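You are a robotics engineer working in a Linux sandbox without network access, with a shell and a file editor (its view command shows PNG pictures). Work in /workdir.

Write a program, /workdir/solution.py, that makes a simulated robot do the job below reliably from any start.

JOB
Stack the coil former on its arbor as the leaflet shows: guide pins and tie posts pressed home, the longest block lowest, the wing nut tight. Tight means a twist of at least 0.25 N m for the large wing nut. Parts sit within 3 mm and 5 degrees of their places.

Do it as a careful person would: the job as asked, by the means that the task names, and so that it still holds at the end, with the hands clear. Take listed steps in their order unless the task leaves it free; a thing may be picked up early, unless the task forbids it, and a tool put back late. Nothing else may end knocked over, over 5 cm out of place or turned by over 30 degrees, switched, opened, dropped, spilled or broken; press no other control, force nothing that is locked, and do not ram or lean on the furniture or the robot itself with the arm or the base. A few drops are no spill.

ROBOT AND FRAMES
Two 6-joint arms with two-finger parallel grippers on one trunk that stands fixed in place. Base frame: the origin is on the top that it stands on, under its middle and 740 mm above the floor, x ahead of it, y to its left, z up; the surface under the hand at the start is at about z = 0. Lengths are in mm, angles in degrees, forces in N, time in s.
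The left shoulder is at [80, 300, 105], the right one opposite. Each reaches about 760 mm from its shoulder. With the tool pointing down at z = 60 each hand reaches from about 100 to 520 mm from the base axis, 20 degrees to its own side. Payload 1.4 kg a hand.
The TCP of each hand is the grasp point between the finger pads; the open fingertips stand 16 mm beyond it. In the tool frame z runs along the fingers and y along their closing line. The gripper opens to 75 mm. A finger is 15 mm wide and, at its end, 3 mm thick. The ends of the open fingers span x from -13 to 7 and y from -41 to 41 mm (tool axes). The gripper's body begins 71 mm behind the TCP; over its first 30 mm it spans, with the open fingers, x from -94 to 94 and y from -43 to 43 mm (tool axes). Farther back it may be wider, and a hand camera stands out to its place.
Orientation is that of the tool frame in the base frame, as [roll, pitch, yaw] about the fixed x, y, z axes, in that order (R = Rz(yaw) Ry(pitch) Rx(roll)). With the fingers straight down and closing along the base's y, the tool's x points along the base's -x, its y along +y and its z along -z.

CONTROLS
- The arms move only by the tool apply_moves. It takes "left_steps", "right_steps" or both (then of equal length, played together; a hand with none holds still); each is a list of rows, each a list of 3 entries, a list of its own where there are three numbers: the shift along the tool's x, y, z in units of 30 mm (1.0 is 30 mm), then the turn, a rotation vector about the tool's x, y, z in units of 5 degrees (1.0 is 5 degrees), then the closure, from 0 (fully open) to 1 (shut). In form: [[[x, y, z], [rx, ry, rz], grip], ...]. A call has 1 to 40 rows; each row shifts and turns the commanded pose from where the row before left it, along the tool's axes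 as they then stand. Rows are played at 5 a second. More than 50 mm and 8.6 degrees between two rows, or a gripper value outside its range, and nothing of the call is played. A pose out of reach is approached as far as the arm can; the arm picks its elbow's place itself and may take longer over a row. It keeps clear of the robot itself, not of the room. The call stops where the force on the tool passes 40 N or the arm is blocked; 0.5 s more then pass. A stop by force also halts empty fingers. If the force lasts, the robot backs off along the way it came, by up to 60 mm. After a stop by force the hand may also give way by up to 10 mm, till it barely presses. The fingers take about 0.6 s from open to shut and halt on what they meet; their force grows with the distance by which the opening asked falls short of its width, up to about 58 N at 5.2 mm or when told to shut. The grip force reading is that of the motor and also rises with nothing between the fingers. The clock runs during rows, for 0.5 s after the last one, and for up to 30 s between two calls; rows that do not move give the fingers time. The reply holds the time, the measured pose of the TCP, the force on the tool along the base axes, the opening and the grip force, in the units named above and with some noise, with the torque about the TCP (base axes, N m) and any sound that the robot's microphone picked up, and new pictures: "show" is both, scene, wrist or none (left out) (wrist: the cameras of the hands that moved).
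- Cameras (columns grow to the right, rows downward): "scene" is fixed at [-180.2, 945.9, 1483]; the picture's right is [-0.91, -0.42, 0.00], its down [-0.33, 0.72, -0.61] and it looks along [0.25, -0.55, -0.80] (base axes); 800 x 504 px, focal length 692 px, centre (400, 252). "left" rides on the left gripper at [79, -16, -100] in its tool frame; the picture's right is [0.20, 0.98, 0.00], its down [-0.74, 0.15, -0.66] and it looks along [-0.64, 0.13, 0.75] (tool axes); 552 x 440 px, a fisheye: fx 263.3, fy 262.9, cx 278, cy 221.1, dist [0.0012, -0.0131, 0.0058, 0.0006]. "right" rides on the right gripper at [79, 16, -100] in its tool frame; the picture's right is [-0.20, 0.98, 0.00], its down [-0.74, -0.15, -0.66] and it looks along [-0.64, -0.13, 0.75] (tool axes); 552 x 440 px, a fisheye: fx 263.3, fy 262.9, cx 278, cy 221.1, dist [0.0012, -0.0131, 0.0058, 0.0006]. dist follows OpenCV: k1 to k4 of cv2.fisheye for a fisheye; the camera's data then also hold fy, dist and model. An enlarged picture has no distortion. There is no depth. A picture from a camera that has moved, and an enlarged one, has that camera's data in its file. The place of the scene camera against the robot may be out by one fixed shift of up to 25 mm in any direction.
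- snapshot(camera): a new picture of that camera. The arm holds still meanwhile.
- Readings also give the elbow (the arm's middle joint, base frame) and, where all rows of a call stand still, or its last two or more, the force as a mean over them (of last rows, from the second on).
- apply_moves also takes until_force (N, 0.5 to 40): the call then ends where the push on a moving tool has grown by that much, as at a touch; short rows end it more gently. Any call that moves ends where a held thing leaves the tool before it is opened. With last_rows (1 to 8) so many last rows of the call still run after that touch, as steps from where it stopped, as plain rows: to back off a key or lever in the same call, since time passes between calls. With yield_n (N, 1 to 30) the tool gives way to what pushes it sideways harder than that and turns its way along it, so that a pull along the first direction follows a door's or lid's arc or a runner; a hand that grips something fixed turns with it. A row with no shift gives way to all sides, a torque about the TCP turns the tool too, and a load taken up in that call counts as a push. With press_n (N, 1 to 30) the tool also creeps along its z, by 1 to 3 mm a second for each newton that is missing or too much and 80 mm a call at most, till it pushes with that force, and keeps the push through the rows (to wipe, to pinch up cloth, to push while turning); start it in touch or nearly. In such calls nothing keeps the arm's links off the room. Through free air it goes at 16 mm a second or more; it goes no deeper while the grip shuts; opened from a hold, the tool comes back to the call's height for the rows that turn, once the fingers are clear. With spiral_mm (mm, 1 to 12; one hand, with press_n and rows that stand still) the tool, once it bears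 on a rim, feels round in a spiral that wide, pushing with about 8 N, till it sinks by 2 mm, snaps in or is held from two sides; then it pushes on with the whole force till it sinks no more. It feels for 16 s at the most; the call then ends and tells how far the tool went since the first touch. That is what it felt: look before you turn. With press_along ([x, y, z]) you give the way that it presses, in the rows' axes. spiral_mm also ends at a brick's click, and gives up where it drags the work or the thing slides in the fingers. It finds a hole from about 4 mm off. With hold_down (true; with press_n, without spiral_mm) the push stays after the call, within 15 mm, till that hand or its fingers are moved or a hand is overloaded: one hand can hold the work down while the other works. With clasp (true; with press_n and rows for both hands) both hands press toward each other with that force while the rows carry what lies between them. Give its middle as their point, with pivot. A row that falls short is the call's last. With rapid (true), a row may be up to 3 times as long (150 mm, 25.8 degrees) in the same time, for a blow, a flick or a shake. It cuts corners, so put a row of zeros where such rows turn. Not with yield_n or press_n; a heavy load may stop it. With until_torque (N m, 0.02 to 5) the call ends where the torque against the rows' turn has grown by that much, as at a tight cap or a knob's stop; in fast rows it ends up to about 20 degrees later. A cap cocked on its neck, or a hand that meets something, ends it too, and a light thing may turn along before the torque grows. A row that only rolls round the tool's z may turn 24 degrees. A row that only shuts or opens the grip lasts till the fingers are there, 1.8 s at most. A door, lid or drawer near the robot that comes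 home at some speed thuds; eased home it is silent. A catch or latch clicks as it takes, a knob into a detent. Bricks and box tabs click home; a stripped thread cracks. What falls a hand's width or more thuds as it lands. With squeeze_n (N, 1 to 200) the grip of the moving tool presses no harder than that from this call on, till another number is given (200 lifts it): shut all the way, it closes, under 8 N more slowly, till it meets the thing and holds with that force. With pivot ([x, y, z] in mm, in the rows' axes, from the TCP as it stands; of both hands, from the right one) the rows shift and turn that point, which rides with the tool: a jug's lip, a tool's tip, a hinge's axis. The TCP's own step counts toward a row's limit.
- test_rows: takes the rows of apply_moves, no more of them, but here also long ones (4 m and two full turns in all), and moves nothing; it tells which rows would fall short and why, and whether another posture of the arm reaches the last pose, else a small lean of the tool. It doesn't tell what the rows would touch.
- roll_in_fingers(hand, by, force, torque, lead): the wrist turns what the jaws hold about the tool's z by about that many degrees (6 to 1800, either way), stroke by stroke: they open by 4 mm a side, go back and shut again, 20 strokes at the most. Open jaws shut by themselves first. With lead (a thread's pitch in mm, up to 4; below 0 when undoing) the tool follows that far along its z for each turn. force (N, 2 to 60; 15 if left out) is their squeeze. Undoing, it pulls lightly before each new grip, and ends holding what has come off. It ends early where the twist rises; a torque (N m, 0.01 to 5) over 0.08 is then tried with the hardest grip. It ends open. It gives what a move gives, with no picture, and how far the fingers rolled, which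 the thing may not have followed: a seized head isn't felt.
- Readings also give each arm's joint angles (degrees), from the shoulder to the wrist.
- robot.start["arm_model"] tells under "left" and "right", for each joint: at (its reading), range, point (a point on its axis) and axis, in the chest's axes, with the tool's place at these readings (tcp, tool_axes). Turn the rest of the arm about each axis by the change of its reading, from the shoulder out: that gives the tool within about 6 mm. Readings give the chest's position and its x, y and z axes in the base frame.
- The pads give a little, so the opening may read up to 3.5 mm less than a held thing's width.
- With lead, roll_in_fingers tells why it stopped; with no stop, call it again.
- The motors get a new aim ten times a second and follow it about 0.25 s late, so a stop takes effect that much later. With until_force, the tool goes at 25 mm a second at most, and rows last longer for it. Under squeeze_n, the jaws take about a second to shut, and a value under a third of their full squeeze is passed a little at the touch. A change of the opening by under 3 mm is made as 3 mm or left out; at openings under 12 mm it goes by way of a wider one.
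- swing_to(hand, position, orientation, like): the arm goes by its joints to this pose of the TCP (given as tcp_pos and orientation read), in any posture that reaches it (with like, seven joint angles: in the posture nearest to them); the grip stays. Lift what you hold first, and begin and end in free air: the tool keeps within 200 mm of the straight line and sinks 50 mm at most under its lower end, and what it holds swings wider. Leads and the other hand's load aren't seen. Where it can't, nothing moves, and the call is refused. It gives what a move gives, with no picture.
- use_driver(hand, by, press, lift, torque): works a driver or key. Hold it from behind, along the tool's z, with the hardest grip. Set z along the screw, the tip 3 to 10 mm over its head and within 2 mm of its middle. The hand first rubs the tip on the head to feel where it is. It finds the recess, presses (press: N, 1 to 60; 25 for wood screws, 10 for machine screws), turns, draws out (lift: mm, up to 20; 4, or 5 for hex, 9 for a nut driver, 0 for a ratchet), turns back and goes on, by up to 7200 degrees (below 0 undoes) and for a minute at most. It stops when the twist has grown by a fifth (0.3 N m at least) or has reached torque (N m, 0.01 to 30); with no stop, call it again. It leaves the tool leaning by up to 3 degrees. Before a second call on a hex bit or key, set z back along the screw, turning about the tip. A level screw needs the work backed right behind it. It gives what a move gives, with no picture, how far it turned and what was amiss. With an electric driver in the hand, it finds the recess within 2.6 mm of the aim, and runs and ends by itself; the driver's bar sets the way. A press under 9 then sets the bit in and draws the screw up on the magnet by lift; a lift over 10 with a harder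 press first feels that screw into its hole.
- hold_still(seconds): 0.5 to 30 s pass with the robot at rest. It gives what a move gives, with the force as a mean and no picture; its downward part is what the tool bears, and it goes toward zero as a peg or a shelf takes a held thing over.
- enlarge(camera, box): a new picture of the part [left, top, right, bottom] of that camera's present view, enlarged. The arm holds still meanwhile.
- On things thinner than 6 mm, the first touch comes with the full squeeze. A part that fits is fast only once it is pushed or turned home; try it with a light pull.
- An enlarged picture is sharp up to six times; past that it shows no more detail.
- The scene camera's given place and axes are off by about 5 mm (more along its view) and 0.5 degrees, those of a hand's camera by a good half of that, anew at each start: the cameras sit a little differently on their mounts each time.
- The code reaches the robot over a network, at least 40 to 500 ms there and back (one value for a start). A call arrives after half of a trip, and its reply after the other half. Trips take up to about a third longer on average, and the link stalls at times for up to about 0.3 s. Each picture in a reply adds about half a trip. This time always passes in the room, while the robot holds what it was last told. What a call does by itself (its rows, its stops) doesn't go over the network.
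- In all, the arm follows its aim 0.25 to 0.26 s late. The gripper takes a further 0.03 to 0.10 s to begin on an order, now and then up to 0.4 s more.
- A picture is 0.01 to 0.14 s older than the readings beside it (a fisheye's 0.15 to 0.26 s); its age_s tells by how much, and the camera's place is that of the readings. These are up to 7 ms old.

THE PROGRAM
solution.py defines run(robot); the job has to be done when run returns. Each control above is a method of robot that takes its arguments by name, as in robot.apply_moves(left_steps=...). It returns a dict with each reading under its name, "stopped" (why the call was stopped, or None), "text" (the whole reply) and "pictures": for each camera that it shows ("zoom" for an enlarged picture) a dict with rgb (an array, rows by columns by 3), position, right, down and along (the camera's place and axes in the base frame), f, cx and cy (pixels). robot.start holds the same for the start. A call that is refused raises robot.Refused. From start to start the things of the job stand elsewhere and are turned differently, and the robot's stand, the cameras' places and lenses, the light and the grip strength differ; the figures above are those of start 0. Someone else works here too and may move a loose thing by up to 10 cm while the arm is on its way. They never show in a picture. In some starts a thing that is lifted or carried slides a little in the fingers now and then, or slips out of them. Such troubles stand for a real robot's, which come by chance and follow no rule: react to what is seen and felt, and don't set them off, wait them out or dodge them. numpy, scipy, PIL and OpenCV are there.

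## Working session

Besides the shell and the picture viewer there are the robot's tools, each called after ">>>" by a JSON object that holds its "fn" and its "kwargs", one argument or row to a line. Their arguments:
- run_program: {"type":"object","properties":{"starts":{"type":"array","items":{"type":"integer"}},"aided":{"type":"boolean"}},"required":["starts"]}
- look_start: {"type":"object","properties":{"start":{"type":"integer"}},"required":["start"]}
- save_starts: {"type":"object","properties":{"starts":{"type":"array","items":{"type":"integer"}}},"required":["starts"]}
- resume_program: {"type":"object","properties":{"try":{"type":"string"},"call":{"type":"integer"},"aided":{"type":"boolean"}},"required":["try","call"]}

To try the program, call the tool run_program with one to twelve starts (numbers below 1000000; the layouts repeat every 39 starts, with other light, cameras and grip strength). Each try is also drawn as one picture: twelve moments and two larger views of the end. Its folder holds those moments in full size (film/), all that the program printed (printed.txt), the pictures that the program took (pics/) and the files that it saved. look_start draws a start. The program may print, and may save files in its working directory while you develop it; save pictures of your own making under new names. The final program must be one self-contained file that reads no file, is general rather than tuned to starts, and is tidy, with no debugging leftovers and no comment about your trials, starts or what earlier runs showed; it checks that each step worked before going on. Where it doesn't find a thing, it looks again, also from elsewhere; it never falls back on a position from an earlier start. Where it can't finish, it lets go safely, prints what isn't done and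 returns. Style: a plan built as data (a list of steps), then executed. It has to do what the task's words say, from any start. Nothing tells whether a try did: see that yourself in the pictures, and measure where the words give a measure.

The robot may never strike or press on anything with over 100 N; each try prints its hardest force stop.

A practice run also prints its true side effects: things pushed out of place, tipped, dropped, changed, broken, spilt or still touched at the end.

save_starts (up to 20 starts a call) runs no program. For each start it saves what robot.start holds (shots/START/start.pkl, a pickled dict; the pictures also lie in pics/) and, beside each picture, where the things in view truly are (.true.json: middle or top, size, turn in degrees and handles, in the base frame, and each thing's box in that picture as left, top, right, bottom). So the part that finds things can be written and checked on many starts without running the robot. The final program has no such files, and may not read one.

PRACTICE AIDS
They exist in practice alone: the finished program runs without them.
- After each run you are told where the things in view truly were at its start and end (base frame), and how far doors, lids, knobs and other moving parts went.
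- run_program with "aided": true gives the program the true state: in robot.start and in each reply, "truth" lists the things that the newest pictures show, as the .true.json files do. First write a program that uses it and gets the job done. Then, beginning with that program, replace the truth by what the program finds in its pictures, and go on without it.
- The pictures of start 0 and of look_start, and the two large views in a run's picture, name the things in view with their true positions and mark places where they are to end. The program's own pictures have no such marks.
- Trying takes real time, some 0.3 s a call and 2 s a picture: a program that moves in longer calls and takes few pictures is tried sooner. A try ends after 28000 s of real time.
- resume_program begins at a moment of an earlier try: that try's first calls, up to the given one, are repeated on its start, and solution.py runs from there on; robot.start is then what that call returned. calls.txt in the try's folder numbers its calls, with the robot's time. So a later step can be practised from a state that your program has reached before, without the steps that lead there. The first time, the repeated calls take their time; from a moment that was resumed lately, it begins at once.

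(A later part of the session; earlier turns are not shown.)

```bash
cd /workdir && cat src/50_vision.py src/55_things.py src/65_search.py
```

```text
# ------------------------------------------------------------------------------------------------------ seeing

FIELD_OF_VIEW = 59.5                    # from the axis to the rim of the lens


@dataclass
class Fit:
    """A shape fitted to edges.  What the edges alone tell about a further motion is rows @ motion = values."""
    pose: np.ndarray
    support: float                      # the share of the expected edges that is there
    seen: float                         # the share of the outline that is in view
    rows: np.ndarray = None
    values: np.ndarray = None


def best_of(fits):
    return max(fits, key=lambda found: found.support, default=Fit(np.eye(4), 0.0, 0.0))


class View:
    """A hand camera's picture, with the camera's pose and the joint angles at which it was taken."""

    def __init__(self, hand, picture):
        self.hand, self.picture = hand, picture
        self.joints, self.gripper = hand.joints, gripper(round(hand.opening))
        self.pose = hand.model.camera(hand.joints)
        self.doubt = np.zeros((6, 6))                   # the covariance of that pose, where it matters
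        self.image = cv2.GaussianBlur(picture["rgb"].astype(np.float32) * hand.balance, (0, 0), 0.7)

    @property
    def eye(self):
        return where(self.pose)

    @property
    def tool(self):
        return self.pose @ inverse(self.hand.model.lens())

    def pixels(self, points):
        picture, local = self.picture, carry(inverse(self.pose), points)
        if picture.get("model") == "fisheye":
            radius = norm(local[..., :2]) + 1e-9
            angle = np.arctan2(radius, local[..., Z])
            scale = angle * np.polyval([*picture["dist"][::-1], 1], np.minimum(angle, 1.3) ** 2) / radius
        else:
            scale = 1 / np.maximum(local[..., Z], 1)
        focal = [picture["f"], picture.get("fy", picture["f"])]
        return local[..., :2] * scale[..., None] * focal + [picture["cx"], picture["cy"]]

    def frames(self, points):
        """Which points fall inside the picture."""
        pixels, size = self.pixels(points), np.array(self.image.shape[1::-1])
        ahead = unit(points - self.eye) @ self.pose[:3, Z] > math.cos(FIELD_OF_VIEW * RAD)
        return ahead & ((pixels > 3) & (pixels < size - 4)).all(-1)

    def with_gripper(self, blockers):
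        """Blockers are (shape, pose, allowance); None stands for none, not even the camera's own gripper."""
        return [] if blockers is None else [(self.gripper, self.tool, 1.0), *blockers]

    def shows(self, points, blockers):
        """Which points are in plain view."""
        shown = self.frames(points)
        for shape, pose, grow in self.with_gripper(blockers):
            back = inverse(pose)
            shown[shown] = ~shape.hides(carry(back, self.eye), carry(back, points[shown]), grow)
        return shown

    def cover(self, blockers):
        """A mask of the pixels that the gripper and the blockers take up."""
        mask = np.zeros(self.image.shape[:2], np.float32)
        for shape, pose, _ in self.with_gripper(blockers):
            for hull in shape.hulls:
                corners = carry(pose, hull.points[hull.vertices])
                points = np.linspace(corners, corners[:, None], 5).reshape(-1, 3) if len(corners) < 20 else corners
                points = points[unit(points - self.eye) @ self.pose[:3, Z] > 0.1]
                if len(points) > 2:
                    cv2.fillConvexPoly(mask, cv2.convexHull(self.pixels(points).astype(np.int32)), 1)
        return cv2.dilate(mask, np.ones((5, 5)))

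    def sample(self, image, pixels):
        """The image's values at pixels that are given as a table of (column, row)."""
        return cv2.remap(image, pixels.astype(np.float32), None, cv2.INTER_LINEAR, borderMode=cv2.BORDER_CONSTANT)

    def grain(self):
        """The direction of the edge at each pixel, as cosine and sine of twice its angle; zero where there is none."""
        dx, dy = (cv2.Sobel(self.image, cv2.CV_32F, *order, scale=1 / 8) for order in ((1, 0), (0, 1)))
        xx, xy, yy = ((a * b).sum(2) for a, b in ((dx, dx), (dx, dy), (dy, dy)))
        return np.dstack([xx - yy, 2 * xy]) / (xx + yy + 5 ** 2)[..., None]

    def expect(self, shape, pose, blockers):
        """The shape's edge points that should show, their pixels and normals, and their share of the outline."""
        edges = shape.outline(carry(inverse(pose), self.eye))
        shown = self.shows(carry(pose, edges[:, 0]), blockers)
        points, directions = edges[shown, 0], edges[shown, 1]
        pixels = self.pixels(carry(pose, points))
        along = unit(self.pixels(carry(pose, points + 0.1 * directions)) - pixels)
        return points, pixels, along[:, ::-1] * [1, -1], shown.sum() / max(len(shown), 1)

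    def agreement(self, pixels, normals, shifts=np.zeros((1, 2))):
        """How well the picture's edges run like the expected ones, for each shift of them and each point."""
        twice = np.column_stack([normals[:, 0] ** 2 - normals[:, 1] ** 2, 2 * normals[:, 0] * normals[:, 1]])
        return (self.sample(self.grain, pixels + shifts[:, None]) * twice).sum(-1)

    def nearest_edges(self, pixels, normals, reach):
        """How far along its normal each pixel is from an edge; not a number where none is within reach."""
        steps = np.arange(-reach - 1, reach + 1.01, 0.5)
        line = pixels[:, None] + steps[:, None] * normals[:, None]
        aside = normals[:, None, ::-1] * [1, -1]
        profile = sum(self.sample(self.image, line + k * aside) for k in (-1, 0, 1)) / 3
        slope, steps = norm(profile[:, 2:] - profile[:, :-2]), steps[2:-2]
        before, here, after = slope[:, :-2], slope[:, 1:-1], slope[:, 2:]
        peaks = (here >= after) & (here > before) & (here > 4)
        rating = peaks * np.minimum(here, 20 + 0.15 * here) * np.exp(-0.5 * (steps / (0.8 * reach)) ** 2)
        best = np.arange(len(pixels)), rating.argmax(1)
        fine = 0.25 * (before - after)[best] / np.minimum((before - 2 * here + after)[best], -1e-6)
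        return np.where(peaks[best], steps[best[1]] + fine, np.nan)

    def rate_shifts(self, shape, pose, reach, blockers):
        """How well the shape fits when it is shifted by up to reach mm across the picture.

        Returns three axes, the last of them along the line of sight, and a square table over the first two.
        """
        points, pixels, normals, seen = self.expect(shape, pose, blockers)
        if len(points) < 15:
            return None
        middle = carry(pose, points.mean(0))
        axes = np.linalg.svd([middle - self.eye])[2][::-1]
        scale = self.pixels(middle + axes[:2]) - self.pixels(middle)
        steps = np.linspace(-reach, reach, 2 * min(math.ceil(reach * norm(scale).max() / 1.5), 22) + 1)
        thin = slice(None, None, 1 + len(pixels) // 200)
        ratings = self.agreement(pixels[thin], normals[thin], np.column_stack(grid(steps, steps)) @ scale).mean(1)
        return axes, ratings.reshape(len(steps), -1) * min(1, 0.4 + 0.8 * seen)


def align(shape, guesses, reach, views, blockers=()):
    """Shift each guess by up to reach mm to where it fits the views best; best guesses first."""
    rated = []
    for guess in guesses:
        tables = list(filter(None, (view.rate_shifts(shape, guess, reach, blockers) for view in views)))
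        if tables:
            steps = np.linspace(-reach, reach, len(tables[0][1]))
            moves = np.column_stack(grid(steps, steps, steps if tables[1:] else 0)) @ tables[0][0]
            ratings = -0.05 * norm(moves) / reach
            for axes, table in tables:
                cells = np.rint((axes[:2] @ moves.T / reach + 1).clip(0, 2) * (len(table) // 2)).astype(int)
                ratings += table[tuple(cells)]
            rated.append((ratings.max(), shift(*moves[ratings.argmax()]) @ guess))
    return [guess for _, guess in sorted(rated, key=lambda entry: -entry[0])]


def fit(shape, start, frame, spread, views, blockers=(), reaches=(6, 4, 3, 2, 2), guess=None):
    """Fit a shape to the edges in the views.

    It is expected at start, give or take the spread: shifts along and turns about the axes of the frame.
    The search begins at the guess.
    """
    back = inverse(frame)
    motion = np.zeros(6) if guess is None else untwist(back @ guess @ inverse(start) @ frame)
    placed = lambda: frame @ twist(motion) @ back @ start
    for reach in reaches:
        matches, supported, seen = [], [], []
        for view in views:
            points, pixels, normals, share = view.expect(shape, placed(), blockers)
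            seen.append(share)
            if len(points) >= 8:
                offsets = view.nearest_edges(pixels, normals, reach)
                supported.append(np.mean((abs(offsets) < 1) & (view.agreement(pixels, normals)[0] > 0.25)))
                found = np.isfinite(offsets)
                matches.append((view, points[found], normals[found], ((pixels * normals).sum(1) + offsets)[found]))
        if not matches:
            return Fit(start, 0.0, 0.0)
        for _ in range(3):
            rows, misses = [], []
            for view, points, normals, targets in matches:
                points = carry(placed(), points)
                probes = points + np.vstack([np.zeros(3), 0.01 * frame[:3, :3].T])[:, None]
                places = (view.pixels(probes) * normals).sum(-1)
                slopes = (places[1:] - places[0]).T / 0.01
                miss = targets - places[0]
                weight = 2 * min(1, 8 / math.sqrt(len(miss) + 1)) / np.hypot(1, miss / (0.2 * reach))
                levers = carry(back, points) - motion[:3]
                rows.append(weight[:, None] * np.hstack([slopes, np.cross(levers, slopes) * RAD]))
                misses.append(weight * miss)
            rows = np.vstack(rows)
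            values = np.concatenate(misses) + rows @ motion
            motion = np.linalg.solve(rows.T @ rows + np.diag(1 / np.square(spread)), rows.T @ values)
    return Fit(placed(), np.mean(np.sqrt(supported)) ** 2, max(seen), rows, values - rows @ motion)


def join(shape, start, frame, spread, views, guesses, reach, blockers):
    """Fit a shape in each view on its own, and weigh together the fits that agree best; a view may be left out."""
    prior, choices = np.diag(1 / np.square(spread)), []
    for view in views:
        loose = np.sqrt(np.square(spread) + view.doubt.diagonal())
        choices.append([(0.3, np.zeros((6, 6)), np.zeros(6))])
        for guess in align(shape, guesses, reach, [view], blockers)[:5]:
            found = fit(shape, start, frame, loose, [view], blockers, guess=guess)
            if found.support > 0.3:
                weight = found.rows.T @ found.rows
                choices[-1].append((0.3 + (found.support - 0.3) * min(1, 2.5 * found.seen),
                                    np.linalg.solve(np.eye(6) + weight @ view.doubt, weight),
                                    untwist(inverse(frame) @ found.pose @ inverse(start) @ frame)))
    joined = []
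    for choice in itertools.product(*choices):
        supports, weights, motions = map(np.array, zip(*choice))
        motion = np.linalg.solve(prior + weights.sum(0), np.einsum("nij,nj->i", weights, motions))
        strain = np.einsum("ni,nij,nj", motions - motion, weights, motions - motion) + motion @ prior @ motion
        joined.append(Fit(frame @ twist(motion) @ inverse(frame) @ start, supports.mean() - strain / 400, 1.0))
    return best_of(joined)


class Calibration:
    """Works out both arms' errors, and the arbor's place, from all sightings of the arbor and of the fingers."""

    NOISE = np.array([0.25] * 3 + [0.08] * 3)           # of a camera's pose, beyond what the arm's model explains

    def __init__(self, hands, arbor):
        self.hands, self.arbor = hands, arbor
        self.sightings = {hand: [] for hand in hands}

    def add(self, view, found, of_arbor=True):
        """Keep a fit that was made in the camera's frame."""
        basis, rows = np.linalg.qr(found.rows)
        damping = inverse(np.linalg.cholesky(np.eye(6) + (rows * self.NOISE ** 2) @ rows.T))
        self.sightings[view.hand].append((view.joints, of_arbor, inverse(found.pose) @ view.pose,
                                          damping @ rows, damping @ basis.T @ found.values))

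    def misses(self, hand, errors, arbor):
        """For each set of errors and each sighting, how far they disagree."""
        joints, of_arbor, seen, rows, values = map(np.array, zip(*self.sightings[hand]))
        errors = errors[:, None]
        expected = np.where(of_arbor[:, None, None], inverse(hand.model.camera(joints, errors)) @ arbor[:, None],
                            inverse(hand.model.lens(errors)))
        return (rows @ untwist(expected @ seen)[..., None])[..., 0] - values

    def solve(self, rounds=2, freedom=100.0):
        """Improve the errors; the arbor's place may change by about so much with them."""
        size = len(ArmModel.SPREAD)
        probes = 1e-3 * np.vstack([np.zeros(size + 3), np.eye(size + 3)])
        level = lambda moves: shift(moves[..., 0], moves[..., 1]) @ self.arbor.pose @ turn(Z, moves[..., 2])
        for _ in range(rounds):
            spread = np.concatenate([ArmModel.SPREAD, ArmModel.SPREAD, [freedom] * 3])
            rows = [np.diag(1 / spread)]
            values = [-np.concatenate([hand.model.errors for hand in self.hands] + [np.zeros(3)]) / spread]
            for n, hand in enumerate(self.hands):
                if self.sightings[hand]:
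                    misses = self.misses(hand, hand.model.errors + probes[:, :size], level(probes[:, size:]))
                    lengths = norm(misses[0])
                    misses /= np.hypot(1, lengths / max(4, 2 * np.median(lengths)))[:, None]
                    block = np.zeros((misses[0].size, len(spread)))
                    block[:, np.r_[n * size:(n + 1) * size, -3:0]] = (misses[1:] - misses[0]).reshape(size + 3, -1).T
                    rows.append(block / 1e-3)
                    values.append(-misses[0].ravel())
            step = np.linalg.lstsq(np.vstack(rows), np.concatenate(values), rcond=None)[0]
            for n, hand in enumerate(self.hands):
                hand.model.errors = hand.model.errors + step[n * size:(n + 1) * size]
            self.arbor.pose = level(step[-3:])


# ------------------------------------------------------------------------------------------------------ things

TINTS = {       # about 1 on a thing of that colour and 0 on the table, whatever the brightness
    "red": lambda r, g, b: (r - g - np.maximum(g - b, 0)) / (r + g) / 0.12,
    "yellow": lambda r, g, b: (np.minimum(r, g) - b - np.maximum(r - 2 * g + b, 0)) / (g + b) / 0.15,
    "green": lambda r, g, b: (g - np.maximum(r, b)) / (g + b) / 0.1,
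    "blue": lambda r, g, b: ((b - r) / (b + r) - 0.15) / 0.3,
    "grey": lambda r, g, b: 1.3 - np.maximum(abs(b - r), abs(g - r)) / (b + r) / 0.1,
}


@dataclass(eq=False)
class Kind:
    """A sort of thing.  Its frame has z up as it stands in the finished former, and the origin at its foot."""
    name: str
    shape: Shape
    tint: str = "grey"
    rests: list = field(default_factory=lambda: [np.eye(4)])    # how it lies on the table, over the origin
    period: int = 180                   # the turn after which it looks the same as it lies
    width: float = 0.0                  # between the pads
    grips: list = ()                    # poses of the tool in its frame
    spin: int = 180                     # the step in which a grip may go round it
    chords: list = ()                   # where else it can be lifted: (point, turn from crosswise, width)

    @property
    def is_flat(self):
        return self.spin == 180

    @property
    def long_axis(self):
        return X if self.is_flat else Z


@dataclass(eq=False)
class Thing:
    kind: Kind
    pose: np.ndarray = None             # None while its place isn't known
    placed: bool = False

    @property
    def middle(self):
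        return carry(self.pose, self.kind.shape.middle)


def bottom(kind, pose):
    return carry(pose, kind.shape.corners)[:, Z].min()


def surface(bodies):
    return np.vstack([carry(pose, shape.cloud) for shape, pose, _ in bodies])


def resting(shape, tilt):
    """The pose in which a shape, tilted so, lies on the table over the origin."""
    middle = carry(tilt, shape.middle)
    return shift(-middle[X], -middle[Y], -carry(tilt, shape.corners)[:, Z].min()) @ tilt


def pinch(lean, depth):
    """A leaning tool whose pads are centred on the origin and reach so far below it."""
    tool = tool_pose(0, lean)
    rim = carry(tool, [(9, 0, -45), (7, 0, 16), (-4, 0, 16), (-26, 0, -13)])
    low = rim[:, Z].argmin()
    ends = [np.interp(rim[low, Z] + depth, side[:, Z], side[:, X]) for side in (rim[low::-1], rim[low:])]
    return shift(-np.mean(ends), 0, -rim[low, Z] - depth) @ tool


def lying_grips(height, depth, tilts):
    """Grips on a turned piece that lies on its side, with the fingers tilted toward its foot."""
    return [shift(z=height) @ turn(Y, -90) @ turn(Z, heading) @ pinch(sign * tilt, depth)
            for tilt in tilts for heading, sign in ((180, 1), (0, -1))]


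def flat(name, tint, size, radius, bores, offsets):
    holes = [(x, z, bores[x != 0]) for x in (-20, 0, 20) for z in (0, size[Z])]
    grips = [shift(x, 0, size[Z] / 2) @ pinch(lean, 4) for x in offsets for lean in (-30, -15, 0, 15, 25, 30, 35, 40)]
    chords = [((x * (size[X] / 2 - radius), 0, size[Z] / 2), 0, size[Y]) for x in (-1, 0, 1)]
    return Kind(name, Shape([slab(*size[:2], radius, 0, size[Z])], holes), tint, width=size[Y], grips=grips, chords=chords)


def block(colour, tint, length, width):
    reach = (length - width) / 2 - 6
    return flat(colour + " block", tint, (length, width, 12), 0.465 * width, (10.8, 7), (-reach, 0, reach))


BASE_TOP, SHAFT, RIB_TOP = 48.0, 120.0, 14.0
ARBOR = Kind("arbor", Shape([slab(166, 56, 20, -14, 0), lathe((5, 0), (5, SHAFT - 1), (4, SHAFT))],
                            [(x, 0, 6.15) for x in (-70, -20, 20, 70)], step=4, spacing=4), rests=[shift(z=BASE_TOP)])
PLATE = flat("plate", "red", (116, 56, 5), 24, (11, 7.2), (-15, 0, 15))
RED, YELLOW, GREEN = block("red", "red", 100, 44), block("yellow", "yellow", 90, 40), block("green", "green", 80, 36)
BLUE, WHITE = block("blue", "blue", 70, 32), block("white", "grey", 60, 28)

PIN = Kind("guide pin", Shape([lathe((1.75, 0), (3, 1.25), (3, 106.75), (1.75, 108))], spacing=3), width=6, spin=15)
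PIN.rests = [resting(PIN.shape, turn(Y, 90))]
PIN.grips = [shift(z=height) @ tool_pose(0, lean) @ shift(z=-5) for height in (80, 96) for lean in range(-30, 61, 10)]
PIN.grips += lying_grips(90, 2.5, (-30, 0, 20, 30, 40))
PIN.chords = [((0, 0, z), 0, 6) for z in (15, 54, 93)]

POST = Kind("tie post", Shape([lathe((1.7, 0), (3, 1.3), (3, 10)), lathe((6.5, 10), (6.5, 22), (4.5, 24)),
                               lathe((4.5, 24), (4.5, 29)), lathe((4.5, 29), (6.5, 31), (6.5, 39), (5.5, 40))],
                              step=1.5, spacing=3), "yellow", period=360, width=13, spin=15)
POST.rests = [resting(POST.shape, turn(Y, 90))]
POST.grips = lying_grips(34, 5, (-40, -20, 0, 10, 20, 25, 30, 35, 40))
POST.chords = [((0, 0, 16), 0, 13), ((0, 0, 34), 0, 13)] + [((0, y, 20), 90, 40) for y in (0, -3.5, 3.5)]

WING = [(8, 13), (16, 16), (25, 25.6), (25, 34), (21.3, 36), (15.4, 35.7), (6.8, 22.6)]
NUT = Kind("wing nut", Shape([lathe((12.5, 0), (12.5, 12)), lathe((9.6, 12), (9.6, 23))]
                             + [np.array([[s * r, y, z] for r, z in WING for y in (-1.5, 1.5)]) for s in (1, -1)],
                             [(0, z, 11.8) for z in (0, 23)], step=1.5, spacing=3), period=360, width=25, spin=15)
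NUT.rests = [resting(NUT.shape, turn(Y, tilt) @ turn(Z, spin)) for tilt, spin in ((103, 90), (91, 67), (91, 113), (0, 0))]
NUT.grips = lying_grips(4, 6, (-40, -25, -10, 0, 10, 20, 30, 40)) + [shift(z=8) @ pinch(lean, 6) for lean in (20, 35)]
NUT.chords = [((0, 0, 5), 0, 25)]

PIN_BLOCK = Kind("pin block", Shape([box((-42.5, 42.5), (-20, 20), (0, 30))], [(x, 30, 7) for x in (-25, 25)]), "yellow")
POST_BLOCK = Kind("post block", Shape([box((-45, 45), (-20, 20), (0, 16))], [(x, 16, 7) for x in (-25, 25)]), "yellow")
RIBS = Kind("plate's rest", Shape([box((-70, 70), (-44, 44), (-RIB_TOP, -8))]
                                  + [box((x - 3, x + 3), (-44, 44), (-8, 0)) for x in (-29, 29)]))
SOCKET = Kind("socket", Shape([box((-46, 46), (-41, 41), (-48, -14)), box((-70, 70), (-20, 20), (-48, -40))], spacing=6))
NOOKS = box((0,), (-46, 46), (3 - BASE_TOP,))          # places close under the socket, which few views show
LEAFLET = Kind("leaflet", Shape([box((0, 1), (-212, 212), (0, 297))], step=8, spacing=10))
BENCH = np.array([(-450, -612), (395, 612)])            # its corners, from the arbor; walls stand ahead and right


@functools.lru_cache(maxsize=None)
def assembled(*parts):
    """The shape of the arbor with parts on it, each given as (kind, x, height)."""
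    return Shape([hull.points + (x, 0, z) for kind, x, z in ((ARBOR, 0, 0), *parts) for hull in kind.shape.hulls],
                 ARBOR.shape.holes, step=4)


LOOKALIKES = (PIN_BLOCK, POST_BLOCK, YELLOW)
LOOSE = {PLATE: 6, PIN_BLOCK: 1, POST_BLOCK: 1, RED: 1, YELLOW: 1, GREEN: 1, BLUE: 1, WHITE: 1, NUT: 1, POST: 2, PIN: 2}


# --------------------------------------------------------------------------------------------- finding things

LYING = (5, 5, 1.2, 0.8, 0.8, 7)        # how far a thing that lies on the table may be from a guess
LEANING = (8, 8, 8, 10, 10, 10)         # and one that has fallen onto something


def tint_of(kind, colours):
    return TINTS[kind.tint](*np.moveaxis(colours + 8, -1, 0))


def looks_like(kind, view, pose, blockers):
    """How much of its tint the picture has where a thing of this kind would be."""
    shape = kind.shape
    points = shape.cloud[~shape.hides(carry(inverse(pose), view.eye), shape.cloud, -0.3)]
    points = carry(pose, points)
    points = points[view.shows(points, blockers)]
    return np.median(tint_of(kind, view.sample(view.image, view.pixels(points)[None]))) if len(points) else 0.0


@functools.lru_cache(maxsize=None)
def footprints(kind, cell):
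    """Filters that answer to the kind's outline on a map with cells of this size, for a ring of turns."""
    half = int((kind.shape.radius + 14) / cell)
    filters = {}
    for yaw in range(0, 180, 15):
        inside = np.zeros((2 * half + 1,) * 2, np.uint8)
        for hull in kind.shape.hulls:
            corners = carry(turn(Z, yaw) @ kind.rests[0], hull.points)[:, :2] / cell + half
            cv2.fillConvexPoly(inside, cv2.convexHull(corners.round().astype(np.int32)), 1)
        away = cv2.distanceTransform(1 - inside, cv2.DIST_L2, 3) * cell
        around = (away > 4) & (away < 13)
        filters[yaw] = np.float32(inside / inside.sum() - around / around.sum())
    return filters


def blobs(kind, view, cover, height, bench):
    """Places and turns at which a map of the table at this height shows the kind's colour and outline."""
    cell = 2.5
    x, y = np.meshgrid(*(np.arange(max(view.eye[axis] - 400, low), min(view.eye[axis] + 400, high), cell)
                         for axis, (low, high) in enumerate(bench.T)))
    points = np.stack([x, y, np.full(x.shape, height)], -1)
    pixels = view.pixels(points)
    usable = view.frames(points) & (unit(view.eye - points)[..., Z] > 0.4) & (view.sample(cover, pixels) < 0.1)
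    tints = np.float32(tint_of(kind, view.sample(view.image, pixels)).clip(0, 1) * usable)
    filters = footprints(kind, cell)
    answers = np.array([cv2.filter2D(tints, -1, kernel, borderType=cv2.BORDER_CONSTANT) for kernel in filters.values()])
    best = answers.max(0) * usable
    while best.max() > 0.2:
        at = np.unravel_index(best.argmax(), best.shape)
        yield x[at], y[at], list(filters)[answers[(slice(None), *at)].argmax()]
        best[np.hypot(x - x[at], y - y[at]) < 0.8 * kind.shape.radius] = 0


def best_fit(kind, view, guesses, reach, spreads, blockers, tries=3):
    """The best supported fit that starts from one of the guesses; a later spread has to fit clearly better."""
    starts, best = [], best_of([])
    for pose in align(kind.shape, guesses, reach, [view], blockers)[:tries]:
        middle = carry(pose, kind.shape.middle)
        guess = min(guesses, key=lambda guess: 1e4 * abs(guess - pose)[:3, :3].sum()
                    + abs(where(guess - pose) @ unit(carry(guess, kind.shape.middle) - view.eye)))
        slide = (middle - view.eye) * (carry(guess, kind.shape.middle) - middle)[Z] / (middle - view.eye)[Z]
        starts.append((shift(*slide) @ pose, shift(*middle + slide)))
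    for n, spread in enumerate(spreads):
        found = best_of(fit(kind.shape, *start, spread, [view], blockers) for start in starts)
        if found.support > best.support + 0.12 * n:
            best = found
        if best.support > 0.7:
            break
    return best


def guesses_at(kind, place, yaw=None):
    """Poses of a thing that lies on this place, turned about so or in any way."""
    if yaw is None or kind is NUT:
        yaws = range(0, kind.period, 15)
    else:
        yaws = [yaw + half + off for half in range(0, kind.period, 180) for off in (-7, 0, 7)]
    return [shift(*place) @ turn(Z, each) @ rest for rest in kind.rests for each in yaws]


def face_height(kind):
    """The height above the table of what a camera mostly sees of a lying thing."""
    top = carry(kind.rests[0], kind.shape.hulls[0].points)[:, Z].max()
    return top if kind.rests[0][Z, Z] > 0.9 else top / 2


def search(kind, view, blockers, bench, count, level=0.0, spread=LYING):
    """Fits for the likeliest places of this kind at a level above the table; at most so many places are tried."""
    for x, y, yaw in itertools.islice(blobs(kind, view, view.cover(blockers), level + face_height(kind), bench), count):
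        yield best_fit(kind, view, guesses_at(kind, (x, y, level), yaw), 12, [spread], blockers)


def search_fallen(kind, view, blockers, bench, below):
    """Fits for a thing that may also lie on the tray or on other things: below where it fell, or by its colour."""
    points = surface(blockers)
    cover = view.cover([body for body in blockers if body[0] is not RIBS.shape])
    coloured = itertools.islice(blobs(kind, view, cover, face_height(kind), bench), 2)
    for *place, reach in [(*below[:2], 45), *((x, y, 25) for x, y, _ in coloured)]:
        heights = points[(norm(points[:, :2] - place) < kind.shape.radius) & (points[:, Z] < 55), Z]
        levels = np.unique(np.percentile([0, *heights], (0, 70, 100)) // 4.5) * 4.5
        ray = (view.eye - (*place, 0)) / view.eye[Z]
        guesses = [guess for level in levels for guess in guesses_at(kind, (*place, 0) + level * ray)]
        yield best_fit(kind, view, guesses, reach, [LYING, LEANING], blockers, 5)
```

```bash
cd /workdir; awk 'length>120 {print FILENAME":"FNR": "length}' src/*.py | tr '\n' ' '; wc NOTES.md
```

```text
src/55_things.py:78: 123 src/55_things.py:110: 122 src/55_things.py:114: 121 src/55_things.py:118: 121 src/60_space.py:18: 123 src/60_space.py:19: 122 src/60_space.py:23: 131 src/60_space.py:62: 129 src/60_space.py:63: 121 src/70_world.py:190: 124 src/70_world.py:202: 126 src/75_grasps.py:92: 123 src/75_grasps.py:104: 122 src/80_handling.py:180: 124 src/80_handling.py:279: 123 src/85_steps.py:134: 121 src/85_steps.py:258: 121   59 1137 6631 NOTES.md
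```

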